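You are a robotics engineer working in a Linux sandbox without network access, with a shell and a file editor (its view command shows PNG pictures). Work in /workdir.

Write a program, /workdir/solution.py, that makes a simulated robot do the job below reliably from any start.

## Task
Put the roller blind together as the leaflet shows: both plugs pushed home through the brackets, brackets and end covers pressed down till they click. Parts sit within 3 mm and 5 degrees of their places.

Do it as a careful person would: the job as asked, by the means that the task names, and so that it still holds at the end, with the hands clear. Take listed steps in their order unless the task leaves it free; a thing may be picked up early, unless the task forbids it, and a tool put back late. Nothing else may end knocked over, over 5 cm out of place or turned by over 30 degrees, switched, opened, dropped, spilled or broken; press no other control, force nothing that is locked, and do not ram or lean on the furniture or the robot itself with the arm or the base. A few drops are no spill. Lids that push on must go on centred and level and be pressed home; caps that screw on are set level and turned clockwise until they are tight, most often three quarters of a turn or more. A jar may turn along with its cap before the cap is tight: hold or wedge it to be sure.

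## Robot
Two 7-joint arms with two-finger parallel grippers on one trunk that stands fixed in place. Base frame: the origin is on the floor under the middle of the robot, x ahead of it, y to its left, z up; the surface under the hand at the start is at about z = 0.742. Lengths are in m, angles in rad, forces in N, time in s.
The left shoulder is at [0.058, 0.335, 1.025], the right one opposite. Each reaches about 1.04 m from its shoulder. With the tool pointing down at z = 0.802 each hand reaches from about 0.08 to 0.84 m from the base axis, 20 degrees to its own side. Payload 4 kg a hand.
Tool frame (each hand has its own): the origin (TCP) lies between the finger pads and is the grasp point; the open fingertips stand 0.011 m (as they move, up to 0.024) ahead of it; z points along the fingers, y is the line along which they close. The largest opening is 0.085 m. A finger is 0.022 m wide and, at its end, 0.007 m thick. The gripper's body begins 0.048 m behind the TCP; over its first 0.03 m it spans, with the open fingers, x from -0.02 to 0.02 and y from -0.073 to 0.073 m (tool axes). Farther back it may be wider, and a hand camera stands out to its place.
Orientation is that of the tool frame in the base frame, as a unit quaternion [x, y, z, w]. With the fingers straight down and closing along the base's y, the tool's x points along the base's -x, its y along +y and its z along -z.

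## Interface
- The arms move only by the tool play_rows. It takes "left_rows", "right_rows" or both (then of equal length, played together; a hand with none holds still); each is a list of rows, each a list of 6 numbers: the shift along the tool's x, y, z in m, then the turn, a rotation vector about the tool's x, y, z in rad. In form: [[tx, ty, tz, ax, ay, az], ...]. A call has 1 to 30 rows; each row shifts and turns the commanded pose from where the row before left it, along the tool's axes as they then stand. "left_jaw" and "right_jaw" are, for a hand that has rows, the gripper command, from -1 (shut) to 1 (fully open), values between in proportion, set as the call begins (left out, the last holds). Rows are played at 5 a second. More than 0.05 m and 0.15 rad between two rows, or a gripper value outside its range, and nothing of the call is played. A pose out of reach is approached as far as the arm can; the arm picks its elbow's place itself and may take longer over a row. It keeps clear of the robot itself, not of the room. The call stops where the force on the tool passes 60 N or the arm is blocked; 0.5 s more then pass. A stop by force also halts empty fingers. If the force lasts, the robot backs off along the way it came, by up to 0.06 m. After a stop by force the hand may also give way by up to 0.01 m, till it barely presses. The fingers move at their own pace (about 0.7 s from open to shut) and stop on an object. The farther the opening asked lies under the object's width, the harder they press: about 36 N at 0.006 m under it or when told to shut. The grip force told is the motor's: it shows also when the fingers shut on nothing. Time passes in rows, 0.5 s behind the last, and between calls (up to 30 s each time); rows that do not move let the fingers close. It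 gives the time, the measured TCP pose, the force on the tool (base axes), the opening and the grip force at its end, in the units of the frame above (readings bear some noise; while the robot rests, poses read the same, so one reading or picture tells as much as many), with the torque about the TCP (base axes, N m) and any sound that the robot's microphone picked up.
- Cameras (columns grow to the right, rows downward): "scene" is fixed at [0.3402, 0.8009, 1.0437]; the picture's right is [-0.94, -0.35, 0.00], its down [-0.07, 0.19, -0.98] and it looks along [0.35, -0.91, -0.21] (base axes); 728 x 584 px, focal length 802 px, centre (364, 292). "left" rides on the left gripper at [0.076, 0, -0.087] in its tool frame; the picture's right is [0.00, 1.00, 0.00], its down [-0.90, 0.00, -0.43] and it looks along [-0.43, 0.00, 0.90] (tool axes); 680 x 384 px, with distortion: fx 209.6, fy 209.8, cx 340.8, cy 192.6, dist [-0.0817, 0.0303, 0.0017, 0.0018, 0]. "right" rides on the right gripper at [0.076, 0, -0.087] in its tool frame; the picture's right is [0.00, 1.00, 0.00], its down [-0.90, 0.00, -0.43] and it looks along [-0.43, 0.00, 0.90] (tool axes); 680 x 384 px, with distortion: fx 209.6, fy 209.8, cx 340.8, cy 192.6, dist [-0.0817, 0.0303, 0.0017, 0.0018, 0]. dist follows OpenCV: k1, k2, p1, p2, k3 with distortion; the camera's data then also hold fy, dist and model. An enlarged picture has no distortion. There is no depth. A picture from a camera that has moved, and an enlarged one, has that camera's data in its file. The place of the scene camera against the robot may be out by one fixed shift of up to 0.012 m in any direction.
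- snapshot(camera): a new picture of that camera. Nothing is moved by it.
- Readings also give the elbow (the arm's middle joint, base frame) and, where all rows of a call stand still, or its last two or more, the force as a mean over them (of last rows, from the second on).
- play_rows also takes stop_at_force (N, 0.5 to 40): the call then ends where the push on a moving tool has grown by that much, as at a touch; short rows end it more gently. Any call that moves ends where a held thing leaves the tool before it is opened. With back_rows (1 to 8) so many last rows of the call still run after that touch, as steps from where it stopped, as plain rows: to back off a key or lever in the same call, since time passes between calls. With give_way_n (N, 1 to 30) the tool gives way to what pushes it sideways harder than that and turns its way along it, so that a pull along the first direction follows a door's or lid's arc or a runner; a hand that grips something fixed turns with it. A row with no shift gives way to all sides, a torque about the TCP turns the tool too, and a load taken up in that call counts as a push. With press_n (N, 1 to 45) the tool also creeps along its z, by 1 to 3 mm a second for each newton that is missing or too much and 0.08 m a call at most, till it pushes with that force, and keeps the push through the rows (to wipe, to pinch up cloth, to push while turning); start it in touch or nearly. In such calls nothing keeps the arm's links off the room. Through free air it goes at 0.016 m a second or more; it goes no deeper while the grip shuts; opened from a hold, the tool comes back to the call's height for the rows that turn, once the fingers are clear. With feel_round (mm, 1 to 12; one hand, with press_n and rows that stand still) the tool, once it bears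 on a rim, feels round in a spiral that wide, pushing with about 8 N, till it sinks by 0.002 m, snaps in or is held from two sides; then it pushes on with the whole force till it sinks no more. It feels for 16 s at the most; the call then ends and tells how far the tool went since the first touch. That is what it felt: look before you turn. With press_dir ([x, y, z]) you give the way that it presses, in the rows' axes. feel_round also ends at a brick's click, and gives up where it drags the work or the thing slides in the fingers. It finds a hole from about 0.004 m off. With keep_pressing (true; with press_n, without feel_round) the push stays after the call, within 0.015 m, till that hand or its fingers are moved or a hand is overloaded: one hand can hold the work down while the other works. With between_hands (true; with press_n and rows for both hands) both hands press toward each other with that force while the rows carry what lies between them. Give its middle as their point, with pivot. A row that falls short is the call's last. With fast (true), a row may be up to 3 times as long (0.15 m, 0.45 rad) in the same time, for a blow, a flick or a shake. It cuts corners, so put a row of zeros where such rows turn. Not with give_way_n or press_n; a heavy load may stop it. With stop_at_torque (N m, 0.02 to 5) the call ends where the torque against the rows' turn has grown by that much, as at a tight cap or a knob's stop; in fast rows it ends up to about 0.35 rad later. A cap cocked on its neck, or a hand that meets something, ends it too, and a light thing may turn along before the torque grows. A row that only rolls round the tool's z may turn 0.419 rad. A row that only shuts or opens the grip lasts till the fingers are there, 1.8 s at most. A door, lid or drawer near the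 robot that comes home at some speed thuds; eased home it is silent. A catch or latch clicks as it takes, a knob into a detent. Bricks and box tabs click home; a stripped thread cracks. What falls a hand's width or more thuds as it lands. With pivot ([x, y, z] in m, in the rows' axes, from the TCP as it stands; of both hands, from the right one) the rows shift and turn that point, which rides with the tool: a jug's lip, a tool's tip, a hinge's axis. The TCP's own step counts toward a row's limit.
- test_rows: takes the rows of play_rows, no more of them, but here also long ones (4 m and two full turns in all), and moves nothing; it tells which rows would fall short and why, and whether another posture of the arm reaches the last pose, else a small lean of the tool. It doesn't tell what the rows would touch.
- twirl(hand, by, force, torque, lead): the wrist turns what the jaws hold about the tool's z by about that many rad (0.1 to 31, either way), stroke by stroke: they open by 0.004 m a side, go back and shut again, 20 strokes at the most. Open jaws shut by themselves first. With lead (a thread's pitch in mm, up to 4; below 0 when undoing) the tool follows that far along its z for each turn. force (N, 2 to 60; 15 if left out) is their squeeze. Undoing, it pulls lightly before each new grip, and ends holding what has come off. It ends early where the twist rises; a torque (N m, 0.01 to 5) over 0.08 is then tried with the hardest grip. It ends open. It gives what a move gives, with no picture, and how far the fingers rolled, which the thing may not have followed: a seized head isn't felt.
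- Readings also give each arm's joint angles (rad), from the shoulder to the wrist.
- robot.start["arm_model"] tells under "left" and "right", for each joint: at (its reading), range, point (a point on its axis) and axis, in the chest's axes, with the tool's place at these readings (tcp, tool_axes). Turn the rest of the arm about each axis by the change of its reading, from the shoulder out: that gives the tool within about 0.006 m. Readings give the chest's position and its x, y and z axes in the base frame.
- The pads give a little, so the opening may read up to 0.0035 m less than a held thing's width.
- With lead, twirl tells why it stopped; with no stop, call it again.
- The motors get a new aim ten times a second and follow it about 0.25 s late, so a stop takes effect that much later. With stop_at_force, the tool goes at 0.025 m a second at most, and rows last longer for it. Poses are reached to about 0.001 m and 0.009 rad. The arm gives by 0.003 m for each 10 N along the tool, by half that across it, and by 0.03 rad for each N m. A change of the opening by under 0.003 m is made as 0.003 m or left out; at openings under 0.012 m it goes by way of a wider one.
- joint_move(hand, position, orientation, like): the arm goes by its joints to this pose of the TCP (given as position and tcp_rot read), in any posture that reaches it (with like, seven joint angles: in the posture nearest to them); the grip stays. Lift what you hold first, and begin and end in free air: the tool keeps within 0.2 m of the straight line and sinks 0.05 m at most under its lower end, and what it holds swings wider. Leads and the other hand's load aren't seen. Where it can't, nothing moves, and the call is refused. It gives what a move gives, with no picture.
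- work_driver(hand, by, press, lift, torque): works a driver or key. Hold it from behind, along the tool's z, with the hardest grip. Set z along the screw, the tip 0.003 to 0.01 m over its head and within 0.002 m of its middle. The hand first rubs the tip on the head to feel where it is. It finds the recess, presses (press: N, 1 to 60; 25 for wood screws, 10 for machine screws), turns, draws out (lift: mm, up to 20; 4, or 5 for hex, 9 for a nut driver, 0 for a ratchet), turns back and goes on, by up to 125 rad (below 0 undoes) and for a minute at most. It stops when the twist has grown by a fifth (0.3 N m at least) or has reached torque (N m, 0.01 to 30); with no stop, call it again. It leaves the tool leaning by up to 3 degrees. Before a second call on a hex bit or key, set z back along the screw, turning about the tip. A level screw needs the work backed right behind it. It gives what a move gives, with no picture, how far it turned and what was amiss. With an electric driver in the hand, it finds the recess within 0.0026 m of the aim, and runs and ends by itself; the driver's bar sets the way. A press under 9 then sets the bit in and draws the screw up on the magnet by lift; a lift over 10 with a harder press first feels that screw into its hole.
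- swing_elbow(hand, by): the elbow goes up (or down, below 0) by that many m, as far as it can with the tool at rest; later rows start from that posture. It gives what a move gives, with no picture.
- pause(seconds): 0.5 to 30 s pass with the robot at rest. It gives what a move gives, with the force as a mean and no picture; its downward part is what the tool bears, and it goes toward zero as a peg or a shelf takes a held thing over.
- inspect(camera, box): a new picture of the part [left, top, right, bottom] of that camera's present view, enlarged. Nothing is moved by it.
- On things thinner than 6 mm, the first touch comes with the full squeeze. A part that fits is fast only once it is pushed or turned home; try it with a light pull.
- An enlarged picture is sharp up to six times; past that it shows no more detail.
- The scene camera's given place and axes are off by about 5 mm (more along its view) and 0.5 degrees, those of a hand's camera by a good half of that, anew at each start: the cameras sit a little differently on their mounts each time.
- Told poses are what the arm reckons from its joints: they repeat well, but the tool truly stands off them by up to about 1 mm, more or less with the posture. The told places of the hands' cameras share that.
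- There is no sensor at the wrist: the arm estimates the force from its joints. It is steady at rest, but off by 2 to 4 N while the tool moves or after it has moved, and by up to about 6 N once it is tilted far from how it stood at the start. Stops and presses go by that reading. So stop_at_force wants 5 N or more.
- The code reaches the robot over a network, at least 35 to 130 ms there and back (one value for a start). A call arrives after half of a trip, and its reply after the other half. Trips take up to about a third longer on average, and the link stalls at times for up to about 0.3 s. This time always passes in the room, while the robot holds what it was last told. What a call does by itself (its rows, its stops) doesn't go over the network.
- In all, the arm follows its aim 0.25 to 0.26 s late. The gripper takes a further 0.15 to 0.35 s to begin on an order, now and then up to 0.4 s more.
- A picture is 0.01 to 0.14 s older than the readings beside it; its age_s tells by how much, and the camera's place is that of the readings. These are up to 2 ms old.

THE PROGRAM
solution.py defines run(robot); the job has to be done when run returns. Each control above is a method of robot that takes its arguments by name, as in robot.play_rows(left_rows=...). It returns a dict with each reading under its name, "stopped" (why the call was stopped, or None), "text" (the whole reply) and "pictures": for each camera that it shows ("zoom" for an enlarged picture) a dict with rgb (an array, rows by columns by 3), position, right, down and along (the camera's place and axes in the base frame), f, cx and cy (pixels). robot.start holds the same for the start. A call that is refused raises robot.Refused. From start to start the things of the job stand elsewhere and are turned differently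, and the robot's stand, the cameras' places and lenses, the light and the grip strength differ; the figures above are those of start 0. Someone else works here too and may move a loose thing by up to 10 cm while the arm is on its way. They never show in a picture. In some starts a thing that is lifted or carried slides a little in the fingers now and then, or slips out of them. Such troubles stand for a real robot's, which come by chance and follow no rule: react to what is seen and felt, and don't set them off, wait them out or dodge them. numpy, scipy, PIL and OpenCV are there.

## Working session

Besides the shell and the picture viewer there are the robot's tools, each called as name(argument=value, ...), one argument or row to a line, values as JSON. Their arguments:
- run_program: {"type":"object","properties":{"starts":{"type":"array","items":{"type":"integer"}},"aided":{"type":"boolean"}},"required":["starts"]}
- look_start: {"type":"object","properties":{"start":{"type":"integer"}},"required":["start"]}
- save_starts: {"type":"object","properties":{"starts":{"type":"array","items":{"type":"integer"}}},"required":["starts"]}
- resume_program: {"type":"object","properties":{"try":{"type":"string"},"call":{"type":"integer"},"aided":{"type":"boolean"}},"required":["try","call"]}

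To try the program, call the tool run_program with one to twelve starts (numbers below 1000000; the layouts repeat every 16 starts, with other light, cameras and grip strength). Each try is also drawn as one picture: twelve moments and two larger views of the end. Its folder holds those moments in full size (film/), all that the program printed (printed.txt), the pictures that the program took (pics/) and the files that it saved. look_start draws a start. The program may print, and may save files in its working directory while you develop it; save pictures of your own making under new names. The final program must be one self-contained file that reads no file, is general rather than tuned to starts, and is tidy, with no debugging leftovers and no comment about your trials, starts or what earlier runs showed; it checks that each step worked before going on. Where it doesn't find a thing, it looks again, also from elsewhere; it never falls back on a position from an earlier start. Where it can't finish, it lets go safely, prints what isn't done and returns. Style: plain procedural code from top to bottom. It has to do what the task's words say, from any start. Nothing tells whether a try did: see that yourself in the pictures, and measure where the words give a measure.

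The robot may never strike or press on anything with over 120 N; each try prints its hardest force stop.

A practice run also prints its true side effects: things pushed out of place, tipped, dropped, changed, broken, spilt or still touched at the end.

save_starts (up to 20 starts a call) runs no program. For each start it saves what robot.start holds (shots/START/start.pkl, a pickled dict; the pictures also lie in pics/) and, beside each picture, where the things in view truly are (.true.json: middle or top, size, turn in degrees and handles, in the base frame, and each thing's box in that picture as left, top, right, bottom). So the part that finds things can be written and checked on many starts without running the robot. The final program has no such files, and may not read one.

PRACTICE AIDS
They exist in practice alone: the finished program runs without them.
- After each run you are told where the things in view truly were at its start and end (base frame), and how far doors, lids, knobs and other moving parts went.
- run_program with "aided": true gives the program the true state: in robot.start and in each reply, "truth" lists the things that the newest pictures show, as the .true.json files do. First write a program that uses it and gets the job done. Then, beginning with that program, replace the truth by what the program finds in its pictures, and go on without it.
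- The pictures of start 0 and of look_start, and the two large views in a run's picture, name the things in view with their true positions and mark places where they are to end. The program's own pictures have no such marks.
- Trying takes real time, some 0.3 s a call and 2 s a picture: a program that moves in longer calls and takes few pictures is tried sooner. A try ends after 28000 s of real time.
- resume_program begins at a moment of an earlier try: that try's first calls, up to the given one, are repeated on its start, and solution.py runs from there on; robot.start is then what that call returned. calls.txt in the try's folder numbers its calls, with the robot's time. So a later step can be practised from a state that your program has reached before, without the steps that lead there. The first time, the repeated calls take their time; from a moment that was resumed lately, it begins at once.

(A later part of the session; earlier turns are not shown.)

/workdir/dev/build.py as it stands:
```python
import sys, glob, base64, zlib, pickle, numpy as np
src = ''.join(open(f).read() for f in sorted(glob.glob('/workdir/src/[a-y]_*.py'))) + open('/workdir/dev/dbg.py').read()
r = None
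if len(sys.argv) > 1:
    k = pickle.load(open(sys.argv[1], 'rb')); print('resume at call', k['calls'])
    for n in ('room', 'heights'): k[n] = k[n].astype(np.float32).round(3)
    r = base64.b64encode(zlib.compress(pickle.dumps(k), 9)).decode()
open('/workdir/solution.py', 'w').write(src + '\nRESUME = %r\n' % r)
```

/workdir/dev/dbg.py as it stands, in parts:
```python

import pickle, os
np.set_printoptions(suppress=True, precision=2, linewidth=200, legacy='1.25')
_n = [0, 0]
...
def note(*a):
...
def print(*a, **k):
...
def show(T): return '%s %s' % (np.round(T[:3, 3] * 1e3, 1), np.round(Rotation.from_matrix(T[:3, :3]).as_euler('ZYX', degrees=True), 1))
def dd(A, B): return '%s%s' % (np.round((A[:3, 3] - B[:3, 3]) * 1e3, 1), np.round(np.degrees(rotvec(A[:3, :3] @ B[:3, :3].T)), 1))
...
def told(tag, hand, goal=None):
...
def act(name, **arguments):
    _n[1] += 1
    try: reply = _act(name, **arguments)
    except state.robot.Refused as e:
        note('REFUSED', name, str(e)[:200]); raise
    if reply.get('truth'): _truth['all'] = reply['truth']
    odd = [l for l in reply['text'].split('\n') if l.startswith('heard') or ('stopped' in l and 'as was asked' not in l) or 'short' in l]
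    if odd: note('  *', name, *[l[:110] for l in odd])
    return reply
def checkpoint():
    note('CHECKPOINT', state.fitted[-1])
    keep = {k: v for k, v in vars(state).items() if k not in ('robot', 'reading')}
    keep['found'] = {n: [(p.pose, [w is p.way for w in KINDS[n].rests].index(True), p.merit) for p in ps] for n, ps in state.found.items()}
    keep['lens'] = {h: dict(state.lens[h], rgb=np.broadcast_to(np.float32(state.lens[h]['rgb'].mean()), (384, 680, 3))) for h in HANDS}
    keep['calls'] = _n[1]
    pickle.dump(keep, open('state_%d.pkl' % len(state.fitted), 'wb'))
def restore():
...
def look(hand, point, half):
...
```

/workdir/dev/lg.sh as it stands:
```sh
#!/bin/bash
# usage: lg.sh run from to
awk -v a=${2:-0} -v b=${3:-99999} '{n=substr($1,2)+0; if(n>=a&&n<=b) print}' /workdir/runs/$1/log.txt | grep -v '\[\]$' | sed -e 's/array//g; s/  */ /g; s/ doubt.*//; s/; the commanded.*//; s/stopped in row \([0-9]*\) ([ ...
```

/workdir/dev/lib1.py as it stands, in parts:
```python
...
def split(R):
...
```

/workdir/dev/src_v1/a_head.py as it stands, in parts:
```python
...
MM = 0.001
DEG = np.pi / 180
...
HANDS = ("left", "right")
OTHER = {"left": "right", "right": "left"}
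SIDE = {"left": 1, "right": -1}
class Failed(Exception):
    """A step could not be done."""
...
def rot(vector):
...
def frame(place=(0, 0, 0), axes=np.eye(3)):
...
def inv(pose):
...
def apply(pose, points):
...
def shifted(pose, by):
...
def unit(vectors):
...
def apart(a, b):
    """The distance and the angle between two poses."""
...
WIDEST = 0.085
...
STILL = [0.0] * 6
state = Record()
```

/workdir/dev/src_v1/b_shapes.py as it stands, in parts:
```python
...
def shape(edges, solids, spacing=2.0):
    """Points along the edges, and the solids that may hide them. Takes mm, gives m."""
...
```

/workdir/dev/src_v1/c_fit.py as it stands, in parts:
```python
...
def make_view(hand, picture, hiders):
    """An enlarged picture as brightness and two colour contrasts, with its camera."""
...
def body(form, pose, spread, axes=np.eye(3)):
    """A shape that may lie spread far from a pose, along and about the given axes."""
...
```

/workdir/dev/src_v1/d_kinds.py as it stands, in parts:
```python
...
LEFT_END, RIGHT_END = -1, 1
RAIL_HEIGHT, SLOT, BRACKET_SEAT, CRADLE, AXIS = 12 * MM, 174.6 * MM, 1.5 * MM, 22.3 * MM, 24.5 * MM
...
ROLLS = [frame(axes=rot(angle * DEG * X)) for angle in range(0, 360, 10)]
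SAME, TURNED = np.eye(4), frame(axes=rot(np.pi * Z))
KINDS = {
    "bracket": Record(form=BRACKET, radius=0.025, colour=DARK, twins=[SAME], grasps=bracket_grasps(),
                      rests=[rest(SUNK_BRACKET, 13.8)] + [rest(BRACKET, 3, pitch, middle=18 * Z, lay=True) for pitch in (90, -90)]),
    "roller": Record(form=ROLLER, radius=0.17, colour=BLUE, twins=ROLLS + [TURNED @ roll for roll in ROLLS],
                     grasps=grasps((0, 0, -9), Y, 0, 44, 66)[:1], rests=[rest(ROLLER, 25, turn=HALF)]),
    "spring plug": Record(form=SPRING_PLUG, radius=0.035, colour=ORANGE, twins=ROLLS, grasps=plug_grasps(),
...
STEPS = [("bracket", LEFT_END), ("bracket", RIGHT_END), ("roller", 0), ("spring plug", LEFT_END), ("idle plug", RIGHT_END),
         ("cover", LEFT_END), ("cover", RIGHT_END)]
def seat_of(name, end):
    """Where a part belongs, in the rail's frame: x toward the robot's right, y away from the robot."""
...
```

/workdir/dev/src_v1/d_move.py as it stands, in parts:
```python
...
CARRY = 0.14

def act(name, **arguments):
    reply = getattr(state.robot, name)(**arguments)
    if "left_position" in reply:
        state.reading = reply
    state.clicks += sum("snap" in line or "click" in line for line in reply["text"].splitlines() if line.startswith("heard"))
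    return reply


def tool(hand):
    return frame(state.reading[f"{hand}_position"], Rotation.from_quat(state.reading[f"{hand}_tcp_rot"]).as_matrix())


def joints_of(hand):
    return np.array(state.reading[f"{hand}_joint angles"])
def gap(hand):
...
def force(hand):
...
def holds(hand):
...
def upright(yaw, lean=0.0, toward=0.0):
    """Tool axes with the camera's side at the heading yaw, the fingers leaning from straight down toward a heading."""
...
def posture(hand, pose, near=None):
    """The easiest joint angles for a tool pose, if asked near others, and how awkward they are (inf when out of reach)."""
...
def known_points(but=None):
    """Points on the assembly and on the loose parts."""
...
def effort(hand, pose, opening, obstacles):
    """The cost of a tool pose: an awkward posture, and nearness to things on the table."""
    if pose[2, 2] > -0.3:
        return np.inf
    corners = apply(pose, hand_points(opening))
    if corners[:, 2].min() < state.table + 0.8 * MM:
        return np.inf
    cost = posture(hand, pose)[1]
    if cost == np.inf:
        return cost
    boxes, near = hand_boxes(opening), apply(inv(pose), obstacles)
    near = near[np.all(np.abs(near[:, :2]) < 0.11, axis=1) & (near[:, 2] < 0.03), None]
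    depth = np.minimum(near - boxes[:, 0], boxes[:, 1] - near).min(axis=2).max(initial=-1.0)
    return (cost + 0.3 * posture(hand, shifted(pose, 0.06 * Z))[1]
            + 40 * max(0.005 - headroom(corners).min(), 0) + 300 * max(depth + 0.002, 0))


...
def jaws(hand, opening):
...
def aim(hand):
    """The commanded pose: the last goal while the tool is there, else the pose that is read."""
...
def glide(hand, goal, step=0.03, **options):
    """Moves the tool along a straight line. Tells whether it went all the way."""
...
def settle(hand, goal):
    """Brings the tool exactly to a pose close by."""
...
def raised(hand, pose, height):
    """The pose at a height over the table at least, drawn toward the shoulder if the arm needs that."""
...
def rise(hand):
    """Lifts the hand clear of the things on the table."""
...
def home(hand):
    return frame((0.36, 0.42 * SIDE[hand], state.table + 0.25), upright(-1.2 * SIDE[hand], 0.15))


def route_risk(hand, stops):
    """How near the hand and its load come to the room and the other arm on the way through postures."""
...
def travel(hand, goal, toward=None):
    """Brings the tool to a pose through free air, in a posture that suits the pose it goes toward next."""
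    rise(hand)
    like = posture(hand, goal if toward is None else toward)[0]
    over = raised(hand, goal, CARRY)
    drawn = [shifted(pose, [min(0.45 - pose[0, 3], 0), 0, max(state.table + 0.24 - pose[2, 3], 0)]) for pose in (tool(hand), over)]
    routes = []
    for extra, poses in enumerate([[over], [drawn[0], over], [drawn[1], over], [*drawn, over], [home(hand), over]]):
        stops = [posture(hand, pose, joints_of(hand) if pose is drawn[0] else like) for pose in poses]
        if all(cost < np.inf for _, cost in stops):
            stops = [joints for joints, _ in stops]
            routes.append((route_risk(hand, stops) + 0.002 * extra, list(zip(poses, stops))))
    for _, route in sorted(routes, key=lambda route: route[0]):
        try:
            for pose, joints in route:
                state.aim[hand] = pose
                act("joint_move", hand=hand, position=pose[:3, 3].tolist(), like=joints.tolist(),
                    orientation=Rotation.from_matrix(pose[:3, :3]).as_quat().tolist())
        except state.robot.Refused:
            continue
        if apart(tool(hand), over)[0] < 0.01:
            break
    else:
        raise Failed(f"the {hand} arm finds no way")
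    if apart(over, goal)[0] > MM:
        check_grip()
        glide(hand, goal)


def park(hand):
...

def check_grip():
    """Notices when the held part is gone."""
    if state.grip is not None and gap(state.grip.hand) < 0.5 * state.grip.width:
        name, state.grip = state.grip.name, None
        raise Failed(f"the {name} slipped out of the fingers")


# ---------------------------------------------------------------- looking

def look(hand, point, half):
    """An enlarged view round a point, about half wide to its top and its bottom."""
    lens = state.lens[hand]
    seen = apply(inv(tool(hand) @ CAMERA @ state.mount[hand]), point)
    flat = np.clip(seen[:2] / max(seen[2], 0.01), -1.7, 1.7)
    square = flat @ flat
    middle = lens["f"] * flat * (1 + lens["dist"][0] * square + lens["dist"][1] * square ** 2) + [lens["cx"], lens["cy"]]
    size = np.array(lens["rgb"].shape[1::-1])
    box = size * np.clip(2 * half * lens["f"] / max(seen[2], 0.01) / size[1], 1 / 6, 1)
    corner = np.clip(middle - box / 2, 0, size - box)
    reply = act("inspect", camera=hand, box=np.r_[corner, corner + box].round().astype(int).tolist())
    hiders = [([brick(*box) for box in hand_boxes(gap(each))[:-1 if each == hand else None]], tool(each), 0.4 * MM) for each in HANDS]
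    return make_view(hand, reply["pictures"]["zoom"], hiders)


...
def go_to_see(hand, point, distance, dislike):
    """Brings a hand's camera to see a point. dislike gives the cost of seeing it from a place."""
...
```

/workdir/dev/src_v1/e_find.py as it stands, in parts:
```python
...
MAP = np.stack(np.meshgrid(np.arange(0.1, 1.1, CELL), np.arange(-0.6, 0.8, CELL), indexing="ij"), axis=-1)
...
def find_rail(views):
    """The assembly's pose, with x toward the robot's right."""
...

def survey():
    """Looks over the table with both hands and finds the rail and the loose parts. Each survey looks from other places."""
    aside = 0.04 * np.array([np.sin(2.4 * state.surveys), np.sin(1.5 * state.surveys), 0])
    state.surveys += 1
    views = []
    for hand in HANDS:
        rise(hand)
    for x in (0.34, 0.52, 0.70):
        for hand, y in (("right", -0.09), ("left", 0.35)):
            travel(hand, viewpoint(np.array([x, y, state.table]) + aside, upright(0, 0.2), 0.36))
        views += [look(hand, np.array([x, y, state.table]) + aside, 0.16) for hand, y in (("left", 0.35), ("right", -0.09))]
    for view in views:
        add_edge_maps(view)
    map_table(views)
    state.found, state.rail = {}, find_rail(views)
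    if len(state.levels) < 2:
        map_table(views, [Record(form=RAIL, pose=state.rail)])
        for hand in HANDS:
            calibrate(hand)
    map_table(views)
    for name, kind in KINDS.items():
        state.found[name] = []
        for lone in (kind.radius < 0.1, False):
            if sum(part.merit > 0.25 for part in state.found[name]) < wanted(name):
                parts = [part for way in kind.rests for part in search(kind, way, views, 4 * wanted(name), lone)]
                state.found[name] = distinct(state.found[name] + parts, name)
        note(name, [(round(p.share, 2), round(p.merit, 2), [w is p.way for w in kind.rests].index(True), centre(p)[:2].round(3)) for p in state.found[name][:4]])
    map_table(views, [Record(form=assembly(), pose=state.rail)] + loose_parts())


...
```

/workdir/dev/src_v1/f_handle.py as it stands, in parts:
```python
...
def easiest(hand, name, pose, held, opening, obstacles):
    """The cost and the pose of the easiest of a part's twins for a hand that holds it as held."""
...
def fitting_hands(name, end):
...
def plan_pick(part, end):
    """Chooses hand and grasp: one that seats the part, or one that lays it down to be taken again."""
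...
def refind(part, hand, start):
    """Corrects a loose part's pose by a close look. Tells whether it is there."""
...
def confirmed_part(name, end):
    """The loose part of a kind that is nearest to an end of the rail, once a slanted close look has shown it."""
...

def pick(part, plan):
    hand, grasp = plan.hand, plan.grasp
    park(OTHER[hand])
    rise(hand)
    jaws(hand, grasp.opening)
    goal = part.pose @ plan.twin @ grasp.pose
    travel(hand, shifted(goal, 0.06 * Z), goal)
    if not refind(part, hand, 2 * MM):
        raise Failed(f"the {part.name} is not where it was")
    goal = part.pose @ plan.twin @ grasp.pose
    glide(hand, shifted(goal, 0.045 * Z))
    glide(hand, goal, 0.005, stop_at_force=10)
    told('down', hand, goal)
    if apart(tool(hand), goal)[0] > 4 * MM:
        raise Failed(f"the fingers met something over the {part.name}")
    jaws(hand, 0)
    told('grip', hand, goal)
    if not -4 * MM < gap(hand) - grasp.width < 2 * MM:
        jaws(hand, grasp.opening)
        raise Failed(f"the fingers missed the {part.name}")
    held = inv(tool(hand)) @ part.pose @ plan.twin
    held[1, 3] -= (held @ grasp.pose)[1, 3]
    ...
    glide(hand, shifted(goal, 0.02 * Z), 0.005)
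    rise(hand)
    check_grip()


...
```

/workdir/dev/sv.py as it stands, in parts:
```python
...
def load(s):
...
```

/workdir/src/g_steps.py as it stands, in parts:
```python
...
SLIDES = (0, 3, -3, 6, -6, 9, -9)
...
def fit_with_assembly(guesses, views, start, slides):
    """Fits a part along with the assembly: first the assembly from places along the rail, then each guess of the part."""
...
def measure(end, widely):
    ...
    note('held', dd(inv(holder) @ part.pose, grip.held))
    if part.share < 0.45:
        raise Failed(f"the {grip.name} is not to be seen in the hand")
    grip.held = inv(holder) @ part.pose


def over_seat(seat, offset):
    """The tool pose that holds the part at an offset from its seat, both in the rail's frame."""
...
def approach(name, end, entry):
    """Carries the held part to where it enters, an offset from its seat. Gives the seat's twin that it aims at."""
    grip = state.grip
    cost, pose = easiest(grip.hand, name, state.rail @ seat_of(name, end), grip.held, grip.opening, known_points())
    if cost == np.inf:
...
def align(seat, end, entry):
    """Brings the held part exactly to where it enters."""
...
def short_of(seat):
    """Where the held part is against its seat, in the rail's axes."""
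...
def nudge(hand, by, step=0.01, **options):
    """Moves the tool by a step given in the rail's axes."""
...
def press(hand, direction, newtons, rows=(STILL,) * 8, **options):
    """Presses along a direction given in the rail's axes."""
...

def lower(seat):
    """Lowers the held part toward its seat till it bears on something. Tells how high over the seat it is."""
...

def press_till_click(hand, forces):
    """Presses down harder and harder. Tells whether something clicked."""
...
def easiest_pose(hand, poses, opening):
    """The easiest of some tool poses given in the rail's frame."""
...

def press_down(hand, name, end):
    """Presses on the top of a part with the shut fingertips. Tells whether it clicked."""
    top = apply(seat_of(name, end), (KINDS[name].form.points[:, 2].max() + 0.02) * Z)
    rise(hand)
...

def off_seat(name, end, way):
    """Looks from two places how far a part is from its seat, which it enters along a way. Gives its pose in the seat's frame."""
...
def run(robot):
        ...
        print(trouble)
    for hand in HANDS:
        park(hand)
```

View /tmp/m.jpg

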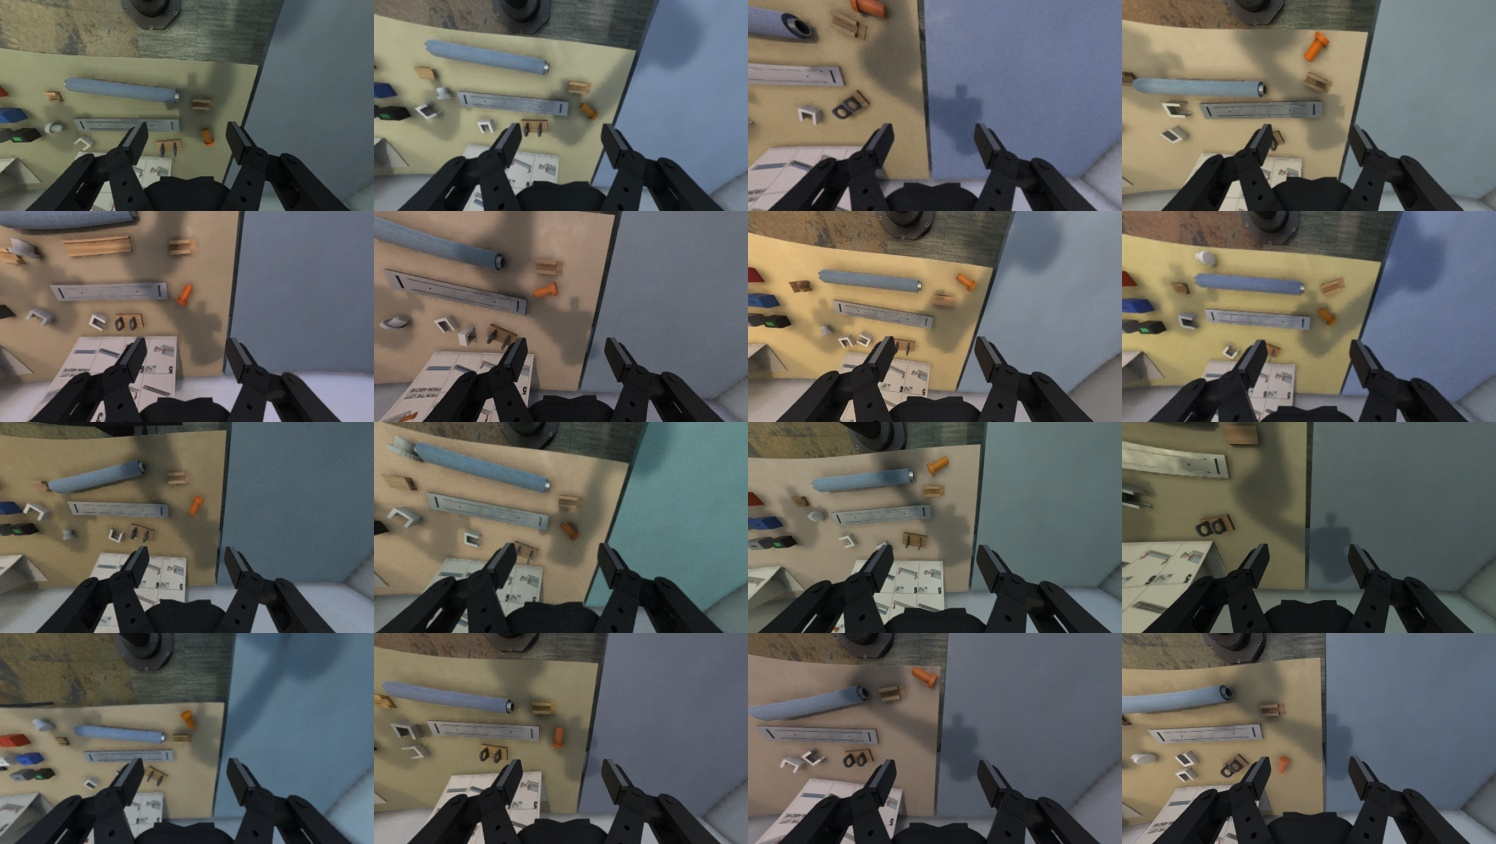

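```bash
cd /workdir && python3 - <<'E'
s=open('src/d_move.py').read()
s=s.replace('''def act(name, **arguments):
    reply = getattr(state.robot, name)(**arguments)
    if "left_position" in reply:
        state.reading = reply
    state.clicks += sum("snap" in line or "click" in line for line in reply["text"].splitlines() if line.startswith("heard"))
    return reply
''','''def act(name, **arguments):
    """Calls the robot, counts what is heard and notices when the held part is gone."""
    reply = getattr(state.robot, name)(**arguments)
    if "left_position" in reply:
        state.reading = reply
    heard = " ".join(line for line in reply["text"].splitlines() if line.startswith("heard"))
    state.clicks += heard.count("snap") + heard.count("click")
    state.pops += heard.count("pop")
    if state.grip is not None and gap(state.grip.hand) < 3 * MM:
        lost, state.grip = state.grip, None
        raise Failed(f"the {lost.name} slipped out of the fingers")
    return reply
''')
a=s.index('def check_grip'); b=s.index('# ---------------------------------------------------------------- looking') if '- looking' in s else len(s)
s=s[:a]+s[b:]
s=s.replace("        check_grip()\n","")
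s=s.replace("return frame((0.36, 0.42 * SIDE[hand], state.table + 0.25), upright(-1.2 * SIDE[hand], 0.15))","return frame((0.3, 0.57 * SIDE[hand], state.table + 0.25), upright(0, 0.15))")
s=s.replace('''    return (cost + 0.3 * posture(hand, shifted(pose, 0.06 * Z))[1]
''','''    crowding = 0.25 - np.linalg.norm((corners - home(OTHER[hand])[:3, 3])[:, :2], axis=1).min()
    return (cost + 0.3 * posture(hand, shifted(pose, 0.06 * Z))[1] + 20 * max(crowding, 0)
''')
s=s.replace('''    else:
        raise Failed(f"the {hand} arm finds no way")
''','''    else:
        if apart(tool(hand), over)[1] < 1.7 and route_risk(hand, [posture(hand, over, joints_of(hand))[0]]) <= 0:
            glide(hand, over)
        if apart(tool(hand), over)[0] > 0.01 or apart(tool(hand), over)[1] > 0.05:
            raise Failed(f"the {hand} arm finds no way")
''')
s=s.replace('''    over = raised(hand, goal, CARRY)
''','''    over = raised(hand, goal, CARRY)
    if like is None or posture(hand, over)[0] is None:
        raise Failed(f"the {hand} arm doesn't reach")
''')
s=s.replace('''    return make_view(hand, reply["pictures"]["zoom"], hiders)''','''    return make_view(hand, reply["pictures"]["zoom"], hiders)''')
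open('src/d_move.py','w').write(s)
E
grep -n "check_grip" src/*.py; sed -n '/^def park/,/^def viewpoint/p' src/d_move.py
```

```text
src/f_handle.py:116:    check_grip()
src/f_handle.py:130:    check_grip()
src/g_steps.py:55:    check_grip()
def park(hand):
    if apart(tool(hand), home(hand))[0] > 0.02:
        travel(hand, home(hand))


# ---------------------------------------------------------------- looking

def look(hand, point, half):
    """An enlarged view round a point, about half wide to its top and its bottom."""
    lens = state.lens[hand]
    seen = apply(inv(tool(hand) @ CAMERA @ state.mount[hand]), point)
    flat = np.clip(seen[:2] / max(seen[2], 0.01), -1.7, 1.7)
    square = flat @ flat
    middle = lens["f"] * flat * (1 + lens["dist"][0] * square + lens["dist"][1] * square ** 2) + [lens["cx"], lens["cy"]]
    size = np.array(lens["rgb"].shape[1::-1])
    box = size * np.clip(2 * half * lens["f"] / max(seen[2], 0.01) / size[1], 1 / 6, 1)
    corner = np.clip(middle - box / 2, 0, size - box)
    reply = act("inspect", camera=hand, box=np.r_[corner, corner + box].round().astype(int).tolist())
    hiders = [([brick(*box) for box in hand_boxes(gap(each))[:-1 if each == hand else None]], tool(each), 0.4 * MM) for each in HANDS]
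    return make_view(hand, reply["pictures"]["zoom"], hiders)


def viewpoint(point, axes, distance, above=0.25):
```

```bash
cd /workdir && sed -i 's/gap(state.grip.hand) < 3 \* MM:/gap(state.grip.hand) < 2 * MM:/' src/d_move.py && python3 - <<'E'
s=open('src/f_handle.py').read()
a=s.index('def pick(')
s=s[:a]+'''def close_on(hand, goal, grasp, name):
    """Lowers the open fingers to a pose and shuts them on a part."""
    glide(hand, shifted(goal, 0.045 * Z))
    for _ in range(2):
        if glide(hand, goal, 0.005, stop_at_force=10):
            break
    told('down', hand, goal)
    if apart(tool(hand), goal)[0] > 4 * MM:
        raise Failed(f"the fingers met something over the {name}")
    jaws(hand, 0)
    told('grip', hand, goal)
    if not -4 * MM < gap(hand) - grasp.width < 2 * MM:
        jaws(hand, grasp.opening)
        raise Failed(f"the fingers missed the {name}")


def pick(part, plan):
    hand, grasp = plan.hand, plan.grasp
    park(OTHER[hand])
    rise(hand)
    jaws(hand, grasp.opening)
    goal = part.pose @ plan.twin @ grasp.pose
    travel(hand, shifted(goal, 0.06 * Z), goal)
    if not refind(part, hand, 2 * MM):
        raise Failed(f"the {part.name} is not where it was")
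    goal = part.pose @ plan.twin @ grasp.pose
    close_on(hand, goal, grasp, part.name)
    held = inv(tool(hand)) @ part.pose @ plan.twin
    held[1, 3] -= (held @ grasp.pose)[1, 3]
    state.grip = Record(hand=hand, name=part.name, form=KINDS[part.name].form, held=held, grasp=grasp, taken_at=goal)
    state.found[part.name] = [other for other in state.found[part.name] if other is not part]
    state.placed = False
    glide(hand, shifted(goal, 0.02 * Z), 0.005)
    rise(hand)


def release():
    grip, state.grip = state.grip, None
    jaws(grip.hand, grip.grasp.opening)


def lay_down(goal):
    """Sets the held part down, with the tool at a pose or where it touches on the way there."""
    hand = state.grip.hand
    travel(hand, shifted(goal, 0.035 * Z), goal)
    for _ in range(2):
        if glide(hand, shifted(goal, 0.3 * MM * Z), 0.002, stop_at_force=6):
            break
    told('laid', hand, goal)
    release()
    rise(hand)


def fetch(part, end):
    """Ends with a part in a grasp in which it can be fitted."""
    for _ in range(3):
        plan = plan_pick(part, end)
        pick(part, plan)
        if plan.lay is None:
            return
        held = state.grip.held
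        lay_down(easiest(plan.hand, part.name, plan.lay.pose, held, plan.grasp.opening, known_points())[1] @ inv(held))
        part = Record(name=part.name, form=plan.lay.way.form, pose=plan.lay.pose, merit=1.0)
        if not refind(part, plan.hand, 3 * MM):
            raise Failed(f"the {part.name} did not stay where it was laid")
    raise Failed(f"the {part.name} can't be taken the right way")


def free_hands():
    """Lifts both hands off whatever they touch. A carried part is put back where it was taken."""
    for hand in sorted(HANDS, key=holds):
        if not holds(hand) and state.reading[f"{hand}_grip_force"] > 3 and gap(hand) > 2 * MM:
            jaws(hand, min(gap(hand) + 0.02, WIDEST))
        rise(hand)
    if state.grip is not None:
        park(OTHER[state.grip.hand])
        lay_down(state.grip.taken_at)
'''
open('src/f_handle.py','w').write(s)

s=open('src/g_steps.py').read()
s=s.replace("    check_grip()\n","").replace("grip.opening","grip.grasp.opening")
s=s.replace("    if part.share < 0.45:\n","    if part.share < 0.5 or abs(gap(grip.hand) - grip.grasp.width) > 4 * MM:\n")
s=s.replace('is not to be seen in the hand','has shifted in the fingers')
a=s.index('def off_seat(')
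s=s[:a]+'''def find_at_seat(name, end):
    """Looks from two places for a part at its seat. Gives it with its shift from there, in the rail's axes, and its turn."""
    seat, views = seat_of(name, end), []
    hand = "right" if end == RIGHT_END else "left"
    spot = apply(state.rail, (-SIDE[hand] * SLOT, 0, AXIS))
    rise(hand)
    park(OTHER[hand])
    jaws(hand, WIDEST)
    for side in unit(np.array([(0.15 * SIDE[hand], -0.8, 0.6), (-0.35 * SIDE[hand], 0.35, 0.85)])):
        go_to_see(hand, spot, 0.22, lambda eye: 6 - 6 * unit(eye - spot) @ state.rail[:3, :3] @ side)
        views.append(look(hand, spot, 0.055))
    outward, most = (end * X, KINDS[name].form.points[:, 0].max()) if "plug" in name else (Z, 0.01)
    guesses = [body(KINDS[name].form, state.rail @ shifted(seat, by * outward), [3 * MM] * 3 + [3 * DEG] * 3) for by in np.arange(0, most, 4 * MM)]
    part = fit_with_assembly(guesses, views, 2.5 * MM, SLIDES)
    note('off seat', dd(inv(state.rail) @ part.pose, seat), 'clicks', state.clicks)
    if part.share < 0.55:
        state.placed = False
        raise Failed(f"the {name} is not to be seen at its place")
    part.name, part.shift, part.turn = name, (inv(state.rail) @ part.pose - seat)[:3, 3], apart(part.pose, state.rail @ seat)[1]
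    return part


def leave_placed(height):
    hand = state.grip.hand
    release()
    state.placed = True
    nudge(hand, height * Z)


def place_bracket(end):
    hand, entry = state.grip.hand, 0.012 * Z
    seat = approach("bracket", end, entry)
    for _ in range(3):
        align(seat, end, entry)
        lower(seat)
        state.clicked = press_till_click(hand, (10, 16, 24) if short_of(seat)[2] < 3 * MM else (10, 16))
        note(short_of(seat) * 1e3)
        if state.clicked or short_of(seat)[2] < 3 * MM:
            return leave_placed(0.06)
        nudge(hand, 1.3 * entry - short_of(seat))
    raise Failed("the bracket doesn't go into its slot")


def place_roller(end):
    hand, entry = state.grip.hand, 0.042 * Z
    seat = approach("roller", end, entry)
    for _ in range(3):
        align(seat, end, entry)
        if lower(seat) < 3 * MM:
            return leave_placed(0.08)
        nudge(hand, 1.1 * entry - short_of(seat), 0.004)
    raise Failed("the roller doesn't go between the brackets")


def over_roller(hand, end):
    """Brings the open hand over the middle of the fitted roller, leaning toward an end. Gives the pose in which it grips."""
    middle, grasp = seat_of("roller", 0) @ (SAME if end == LEFT_END else TURNED), KINDS["roller"].grasps[0]
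    goal = easiest_pose(hand, [middle @ roll @ frame(axes=rot(lean * DEG * Y)) @ grasp.pose for roll in ROLLS for lean in (20, 35)], grasp.opening)
    rise(hand)
    jaws(hand, grasp.opening)
    travel(hand, shifted(goal, 0.05 * Z), goal)
    return goal


def drive_plug(hand, end, to_go, axis, swing):
    """Pushes a gripped plug in against the other hand, which holds the roller, and lets go of both.
    The plug sits tight, so it is turned to and fro meanwhile, about an axis of the rail."""
    other, start = OTHER[hand], tool(hand)

    def span():
        return end * (tool(hand) - tool(other))[:3, 3] @ state.rail[:3, 0]

    at_home = span() - to_go
    pivot = apply(inv(start) @ state.rail, (end * (SLOT + to_go), 0, AXIS)) * [1, 0, 1]
    turn = start[:3, :3].T @ state.rail[:3, :3] @ axis * swing / 4
    rows = [[0, 0, 0, *(way * turn)] for way in [0] * 4 + [1] * 4 + [-1] * 8 + [1] * 4 + [0] * 2]
    for newtons in (13, 17) + (21,) * 12:
        before = span()
        press(hand, -end * X, newtons, rows, pivot=pivot.tolist())
        note('to go %.1f' % (1e3 * (span() - at_home)), force(other))
        if span() < at_home - 3 * MM or before - span() < 0.6 * MM and newtons > 20:
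            break
    press(hand, -end * X, 1, [STILL] * 15)
    state.rail = state.rail @ frame(((tool(hand) - start)[:3, 3] @ state.rail[:3, 0] + end * (to_go - max(span() - at_home, 0))) * X)
    state.grip, state.placed = None, True
    jaws(other, KINDS["roller"].grasps[0].opening)
    jaws(hand, KINDS["idle plug"].grasps[0].opening)
    nudge(hand, end * 4 * MM * X)
    nudge(hand, 0.06 * Z)


def place_plug(end):
    hand, name = state.grip.hand, state.grip.name
    entry = end * (state.grip.form.points[:, 0].max() + 3 * MM) * X
    seat = approach(name, end, entry)
    align(seat, end, entry)
    backing = over_roller(OTHER[hand], end)
    nudge(hand, -end * 6 * MM * X, 1.2 * MM, stop_at_force=6)
    told('fed', hand); note(short_of(seat) * 1e3)
    try:
        close_on(OTHER[hand], backing, KINDS["roller"].grasps[0], "roller")
    except Failed:
        nudge(hand, end * 0.015 * X)
        raise
    nudge(OTHER[hand], (AXIS + 0.5 * MM - seat_of("roller", 0)[2, 3]) * Z)
    drive_plug(hand, end, end * short_of(seat)[0], X, 12 * DEG)


def place_cover(end):
    hand, entry = state.grip.hand, 0.05 * Z - end * 0.5 * MM * X
    seat = approach("cover", end, entry)
    for _ in range(3):
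        align(seat, end, entry)
        for inward in (1, 1, -3, 0):
            height = lower(seat)
            state.clicked = height < 7 * MM and press_till_click(hand, (10, 16, 24))
            note(short_of(seat) * 1e3)
            if state.clicked or short_of(seat)[2] < 1.8 * MM:
                return leave_placed(0.07)
            if height > 7 * MM:
                break
            nudge(hand, 4 * MM * Z - end * inward * MM * X)
        nudge(hand, (0.055 - short_of(seat)[2]) * Z, 0.004)
    raise Failed("the cover doesn't go over the bracket")


def secure_clip(name, end):
    """Sees that a bracket or a cover sits down and has clicked. One that sits askew is taken off and set again."""
    for attempt in range(4):
        part = find_at_seat(name, end)
        if np.linalg.norm(part.shift) < 1.8 * MM and part.turn < 3.5 * DEG and (state.clicked or attempt > 1 and part.shift[2] < 0.5 * MM):
            return
        if np.linalg.norm(part.shift) < 2.8 * MM:
            state.clicked = press_down(name, end) or state.clicked
        else:
            fetch(part, end)
            PLACE[name](end)
    raise Failed(f"the {name} doesn't click home")


def secure_roller(name, end):
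    part = find_at_seat(name, end)
    if np.linalg.norm(apply(inv(state.rail) @ part.pose, -SLOT * X) - apply(seat_of(name, end), -SLOT * X)) > 3 * MM:
        fetch(part, end)
        raise Failed("the roller doesn't lie in its cradle")


def secure_plug(name, end):
    """Sees that a plug's head lies against the bracket. If not, grips it again and pushes."""
    hand, grasps = fitting_hands(name, end)[0], KINDS[name].grasps
    for attempt in range(4):
        to_go = end * find_at_seat(name, end).shift[0]
        if to_go < 0.7 * MM:
            return
        plug = shifted(seat_of(name, end), end * to_go * X)
        goal = easiest_pose(hand, [plug @ roll @ grasp.pose for roll in ROLLS for grasp in grasps[:2]], grasps[0].opening)
        jaws(hand, grasps[0].opening)
        travel(hand, shifted(goal, 0.05 * Z), goal)
        close_on(OTHER[hand], over_roller(OTHER[hand], end), KINDS["roller"].grasps[0], "roller")
        close_on(hand, goal, grasps[0], name)
        drive_plug(hand, end, to_go, *((X, 12 * DEG) if attempt % 2 else (Z, 2.4 * DEG)))
    raise Failed(f"the {name} doesn't go home")


PLACE = {"bracket": place_bracket, "roller": place_roller, "spring plug": place_plug, "idle plug": place_plug, "cover": place_cover}
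SECURE = {"bracket": secure_clip, "roller": secure_roller, "spring plug": secure_plug, "idle plug": secure_plug, "cover": secure_clip}
ATTEMPTS = 12


def do_step(name, end):
    """Fetches, places and secures a part. After a mishap it looks the table over again and tries anew."""
    state.placed = False
    for attempt in range(ATTEMPTS):
        try:
            free_hands()
            if attempt > 0 or state.rail is None:
                survey([name] if state.found else KINDS)
            if not state.placed:
                fetch(confirmed_part(name, end), end)
                PLACE[name](end)
            SECURE[name](name, end)
            state.fitted.append((name, end))
            checkpoint()
            return True
        except (Failed, state.robot.Refused) as trouble:
            print(f"Trying again: {trouble}")
    return False


def run(robot):
    vars(state).update(robot=robot, reading=robot.start, lens=robot.start["pictures"], mount={hand: SAME for hand in HANDS},
                       table=0.742, levels={}, table_colour={}, heights=np.zeros(MAP.shape[:2]), rail=None, found={},
                       fitted=[], grip=None, placed=False, clicked=False, clicks=0, pops=0, surveys=0)
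    state.aim = {hand: tool(hand) for hand in HANDS}
    restore()
    for step in STEPS:
        if step not in state.fitted and not do_step(*step):
            print("Not fitted:", ", ".join(name for name, _ in STEPS[len(state.fitted):]))
            break
    for finish in (free_hands, lambda: park("left"), lambda: park("right")):
        try:
            finish()
        except (Failed, robot.Refused) as trouble:
            print(trouble)
'''
s=s.replace('''def press_down(hand, name, end):
    """Presses on the top of a part with the shut fingertips. Tells whether it clicked."""
''','''def press_down(name, end):
    """Presses on the top of a part with the shut fingertips. Tells whether it clicked."""
    hand = "right" if end == RIGHT_END else "left"
''')
open('src/g_steps.py','w').write(s)

s=open('src/e_find.py').read()
s=s.replace('''def survey():
    """Looks over the table with both hands and finds the rail and the loose parts. Each survey looks from other places."""''','''def survey(names):
    """Looks over the table with both hands and finds the rail and loose parts. Each survey looks from other places."""''')
s=s.replace('''    for hand in HANDS:
        rise(hand)
    for x in (0.34''','''    for hand in HANDS:
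        jaws(hand, WIDEST)
    for x in (0.34''')
s=s.replace("    state.found, state.rail = {}, find_rail(views)\n","    state.rail = find_rail(views)\n")
s=s.replace('''    for name, kind in KINDS.items():
        state.found[name] = []
''','''    for name in names:
        kind, state.found[name] = KINDS[name], []
''')
open('src/e_find.py','w').write(s)
d=open('dev/dbg.py').read()
d=d.replace("[w is p.way for w in KINDS[n].rests].index(True), p.merit","[w.form is p.form for w in KINDS[n].rests].index(True), p.merit")
d=d.replace('''        note('REFUSED', name, str(e)[:200]); raise''','''        note('REFUSED', name, str(e)[:100], *[np.round(v, 2) if isinstance(v, list) else v for v in arguments.values() if np.size(v) < 8], joints_of(arguments.get('hand', 'left'))); raise
    except Failed:
        note('LOST at', show(tool('left')), show(tool('right')), name, [l for l in state.reading['text'].split('\\n') if l.startswith('heard') or 'stopped' in l]); raise''')
open('dev/dbg.py','w').write(d)
E
grep -n "as_euler" src/*.py; python3 dev/build.py runs/023_start2/state_5.pkl
```

```text
resume at call 358
```

resume_program(
  try="023_start2",
  call=358,
  aided=true,
)

```text
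start 2: the program ran to its end; ended at 1153 s after 145 calls; force stops 0; side effects: none; picture: runs/024_start2/film.png
truly, at the start (base frame, m): blind rail middle [0.518, 0.053, 0.748], turned -91.0 degrees; blind roller middle [0.401, 0.05, 0.767], turned -92.0 degrees; spring plug middle [0.367, 0.382, 0.756], turned 72.0 degrees; idle plug middle [0.605, -0.236, 0.756], turned 90.0 degrees; blind bracket middle [0.603, 0.279, 0.77], turned -59.0 degrees; blind bracket middle [0.628, 0.236, 0.77], turned -59.0 degrees; end cover middle [0.651, 0.099, 0.751], turned 77.0 degrees; end cover middle [0.663, -0.14, 0.751], turned -163.0 degrees; plug rest middle [0.463, -0.19, 0.747], turned -89.0 degrees; plug rest middle [0.401, 0.315, 0.747], turned 66.0 degrees; roller rest middle [0.401, 0.05, 0.744], turned -92.0 degrees; bracket rest middle [0.616, 0.257, 0.745], turned -59.0 degrees; backup power module middle [0.45, -0.343, 0.757], turned -89.0 degrees; data module middle [0.54, -0.341, 0.757], turned -89.0 degrees; switch module middle [0.63, -0.34, 0.757], turned -89.0 degrees
truly, at the end (base frame, m): blind rail middle [0.519, 0.058, 0.748], turned -91.0 degrees; blind roller middle [0.519, 0.058, 0.774], turned -91.0 degrees; spring plug middle [0.522, 0.214, 0.774], turned -91.0 degrees; idle plug middle [0.594, -0.163, 0.755], turned 21.0 degrees; blind bracket middle [0.522, 0.232, 0.77], turned -91.0 degrees; blind bracket middle [0.516, -0.116, 0.77], turned -91.0 degrees; end cover middle [0.522, 0.239, 0.776], turned 89.0 degrees; end cover middle [0.516, -0.123, 0.776], turned -91.0 degrees; socket strip cover middle [0.446, -0.678, 0.756], turned -89.0 degrees; network module middle [0.452, -0.423, 0.757], turned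 -89.0 degrees; water filter middle [0.078, 0.637, 0.793], turned 1.0 degrees; backup power module middle [0.45, -0.343, 0.757], turned -89.0 degrees; power module middle [0.542, -0.421, 0.757], turned -89.0 degrees; plug rest middle [0.405, 0.312, 0.747], turned 64.0 degrees; socket strip base middle [0.576, -0.676, 0.759], turned -89.0 degrees; tank lid middle [0.06, 0.786, 0.746], turned 1.0 degrees
solution.py:1140: UserWarning: Gimbal lock detected. Setting third angle to zero since it is not possible to uniquely determine all angles.
  plan = plan_pick(part, end)
```

```bash
cd /workdir; W=170 dev/lg.sh 024_start2 300 | grep -v 'refind\|down\|grip'
```

```text
[362 863s] plan cover left 7 cost 1.11 pick 0.01 [740. 360. 750.5] [180. 90. 0.]
[377 899s] laid [0.1 0.3 0.9][ 0. -0.1 0. ] F [-0.8 -1.5 1.5] gap 51.2
[381 903s] plan cover left 3 cost 0.10 pick 0.00 None
[397 937s] fit 0.70 0.76 rail [ 2.2 -1.1 0.3][0. 0. 0.7] ERR rail [0.7 1.3 0.3] part [ 0.7 -0.5 2.5] tilt 1
[397 937s] held [-1.6 0.4 -1.3][-0.7 0.5 -0.1]
[404 945s] fit 0.72 0.74 rail [-0.4 -0.5 -0.3][-0. 0. -0.1] ERR rail [1.2 0.9 0. ] part [ 0.2 -0.5 1.2] tilt 1
[404 945s] held [ 0.8 -0.4 1.1][ 0.1 -0.7 0.4]
[411 952s] fit 0.72 0.74 rail [ 0.1 -0.2 0. ][-0. -0. -0.] ERR rail [1.3 1. 0. ] part [ 0.2 -0.7 1. ] tilt 1
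[411 952s] held [-0.3 0.2 0.4][0.5 1. 0.6]
[418 967s] lowered F [ 0.6 -2. 2.2] gap 50.8 stop5: touch
[418 967s] [-1.51 -0.23 5.8 ]
[419 969s] press 10 F [ 0.6 -2.1 9.7] gap 50.8
[420 972s] press 16 F [-0.3 -1.3 15.9] gap 50.8
[421 974s] press 24 F [-1.4 -0.6 23.8] gap 50.8
[422 976s] press 2 F [ 1.4 -3.5 2.1] gap 50.8
[422 976s] [-1.52 -0.81 5.19]
[424 979s] lowered F [-1.2 -1.7 5.1] gap 50.8
[424 979s] [-0.94 -0.44 1.76]
[425 981s] press 10 F [-1.9 -1.2 9.7] gap 50.8
[426 984s] press 16 F [-3.1 -0.7 16. ] gap 50.8
[427 986s] * play_rows heard: snap
[427 986s] press 24 F [-4.6 0.2 24.7] gap 50.8 heard: snap
[428 988s] press 2 F [-0.9 -2.2 3.6] gap 50.8
[428 988s] [-0.41 -0.3 0.5 ]
[438 1014s] fit 0.67 0.80 rail [ 1.2 1.6 -0.7][0. 0. 0.4] ERR rail [ 0.8 2.2 -0.6] part [-0.7 -1.4 1.4] tilt 0
[438 1014s] off seat [-0.1 0. 0.8][ 0.1 -0.3 0.5] clicks 3
[438 1014s] CHECKPOINT ('cover', -1)
[442 1026s] plan cover right 3 cost 0.79 pick 0.26 None
[458 1070s] fit 0.72 0.71 rail [-0.7 0.7 -1. ][-0. -0. -0.5] ERR rail [ 0. 1.5 -1.6] part [-1. -0.5 3.5] tilt 0
[458 1070s] held [-1.4 0. -1.9][ 0.3 0.3 -0.4]
[465 1078s] fit 0.73 0.65 rail [ 0.2 1.3 -1. ][ 0. -0. -0.1] ERR rail [-1.3 1.7 -2.6] part [-1. -0. 1.5] tilt 0
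[465 1078s] held [ 1. -0.6 2.3][-0.4 -0.5 0.5]
[468 1081s] fit 0.60 0.58 rail [ 0.2 -0.1 0.6][ 0. -0. -0.] ERR rail [-1.1 1.9 -1.9] part [-0.1 -0.6 1.3] tilt 0
[468 1081s] held [ 0.5 0.2 -0.9][-0.3 -1.1 0.5]
[475 1087s] fit 0.76 0.62 rail [-0.1 -1. 0.6][0. 0. 0.1] ERR rail [-0.1 1.8 -1.4] part [-0.7 -0.8 0. ] tilt 2
[475 1087s] held [-0. 0.1 0.5][ 0.2 1.7 -0.4]
[482 1092s] fit 0.74 0.62 rail [ 0.3 0.1 -0.1][ 0. -0. -0.1] ERR rail [-0.2 2.1 -1.5] part [-1.4 -1. 0.5] tilt 1
[482 1092s] held [ 0.1 -0.1 -0.1][ 0.2 -0. -0.1]
[488 1106s] lowered F [ 0. -1.1 4.2] gap 51.2
[488 1106s] [-0.51 -0.37 1.72]
[489 1108s] press 10 F [-0.5 -2.7 11.2] gap 51.2
[490 1110s] press 16 F [-0.9 -3.3 15.1] gap 51.2
[491 1112s] * play_rows heard: snap
[491 1112s] press 24 F [-2.9 -3.8 23.2] gap 51.2 heard: snap
[492 1114s] press 2 F [-0.6 -0.5 1.5] gap 51.2
[492 1114s] [-0.92 -0.75 0.23]
[502 1146s] fit 0.72 0.72 rail [-0.2 0.9 -0.9][ 0. 0. -0.2] ERR rail [-1.1 1.9 -2.4] part [ 0.1 -1.3 2.2] tilt 0
[502 1146s] off seat [0.6 0.1 1.7][0.2 0.1 0.1] clicks 4
[502 1146s] CHECKPOINT ('cover', 1)
```

View /workdir/runs/024_start2/film.png

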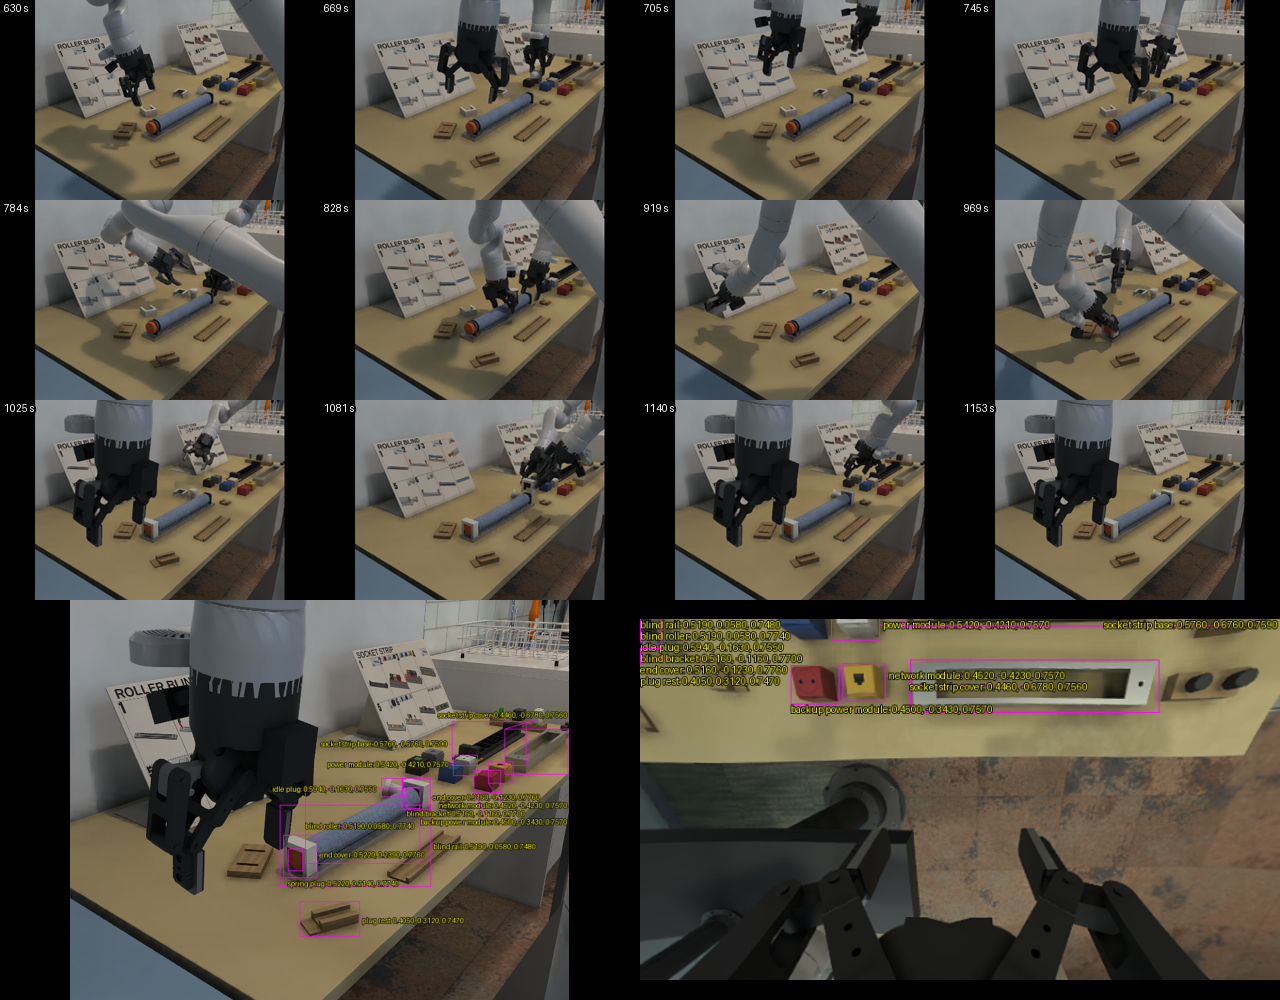

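```bash
cd /workdir && python3 - <<'E'
import json,glob
for i in range(16):
    seen={}
    for s in range(i,78,16):
        for f in glob.glob('shots/%d/pics/*.true.json'%s):
            for t in json.load(open(f)) if isinstance(json.load(open(f)),list) else json.load(open(f))['things']:
                if t['centre'][1]>0.5 or t['foot_top_z'][1]>0.82 or t['name']=='blind rail': seen[t['name']]=(t['centre'][:2],t['foot_top_z'][1])
    print(i,seen)
E
```

```text
0 {'blind rail': ([0.646, 0.036], 0.76)}
1 {'blind rail': ([0.539, 0.136], 0.766)}
2 {'blind rail': ([0.518, 0.053], 0.757)}
3 {'blind rail': ([0.604, 0.25], 0.766)}
4 {'blind rail': ([0.528, 0.1], 0.751), 'roller blind leaflet': ([0.811, 0.117], 0.999)}
5 {'blind rail': ([0.547, 0.1], 0.761)}
6 {'blind rail': ([0.602, 0.032], 0.752)}
7 {'blind rail': ([0.57, 0.103], 0.763)}
8 {'blind rail': ([0.447, 0.206], 0.761), 'spring plug': ([0.434, 0.511], 0.783)}
9 {'blind rail': ([0.53, 0.008], 0.755), 'roller blind leaflet': ([0.852, -0.046], 1.003)}
10 {'blind rail': ([0.481, 0.262], 0.756)}
11 {'blind rail': ([0.411, 0.088], 0.766), 'roller blind leaflet': ([0.761, -0.048], 1.014)}
12 {'blind rail': ([0.63, 0.087], 0.755)}
13 {'blind rail': ([0.628, 0.11], 0.758)}
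14 {'blind rail': ([0.595, 0.145], 0.754), 'spring plug': ([0.413, 0.519], 0.782)}
15 {'blind rail': ([0.561, 0.209], 0.748)}
```

```bash
cd /workdir && python3 - <<'E'
s=open('src/g_steps.py').read()
a=s.index('def lower('); b=s.index('def press_till_click')
s=s[:a]+'''def lower(seat, aside=np.zeros(3)):
    """Lowers the held part toward its seat till it bears on something. Tells how high over the seat it is."""
    hand = state.grip.hand
    for _ in range(3):
        before = short_of(seat)[2]
        done = glide(hand, aim(hand) @ inv(tool(hand)) @ over_seat(seat, aside), 1.2 * MM, stop_at_force=7)
        told('lowered', hand); note(short_of(seat) * 1e3)
        if done or short_of(seat)[2] > before - 0.7 * MM:
            break
    return short_of(seat)[2]


'''+s[b:]
a=s.index('def place_cover('); b=s.index('def secure_clip')
s=s[:a]+'''def place_cover(end):
    """The lips under the cover's top may catch on the bracket or on the plug's head; then it is shifted a little."""
    hand, entry = state.grip.hand, 0.05 * Z - end * 0.5 * MM * X
    seat = approach("cover", end, entry)
    for _ in range(3):
        align(seat, end, entry)
        for attempt, inward in enumerate((0.5, 1.5, -0.7, 2.5)):
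            aside = -end * inward * MM * X
            if attempt > 0:
                settle(hand, over_seat(seat, aside + 9 * MM * Z))
            if lower(seat, aside) > 7 * MM:
                break
            state.clicked = press_till_click(hand, (12, 20, 28))
            note(short_of(seat) * 1e3)
            if state.clicked or short_of(seat)[2] < 1.8 * MM:
                return leave_placed(0.07)
        nudge(hand, (0.055 - short_of(seat)[2]) * Z, 0.004)
    raise Failed("the cover doesn't go over the bracket")


'''+s[b:]
open('src/g_steps.py','w').write(s)
d=open('dev/dbg.py').read()
d=d.replace("import pickle, os\n","import pickle, os, warnings\nwarnings.filterwarnings('ignore', 'Gimbal')\n")
d+='''_run = run
def run(robot):
    _run(robot)
    robot.snapshot(camera='left')
'''
open('dev/dbg.py','w').write(d)
E
python3 dev/build.py
```

```text
(no output)
```

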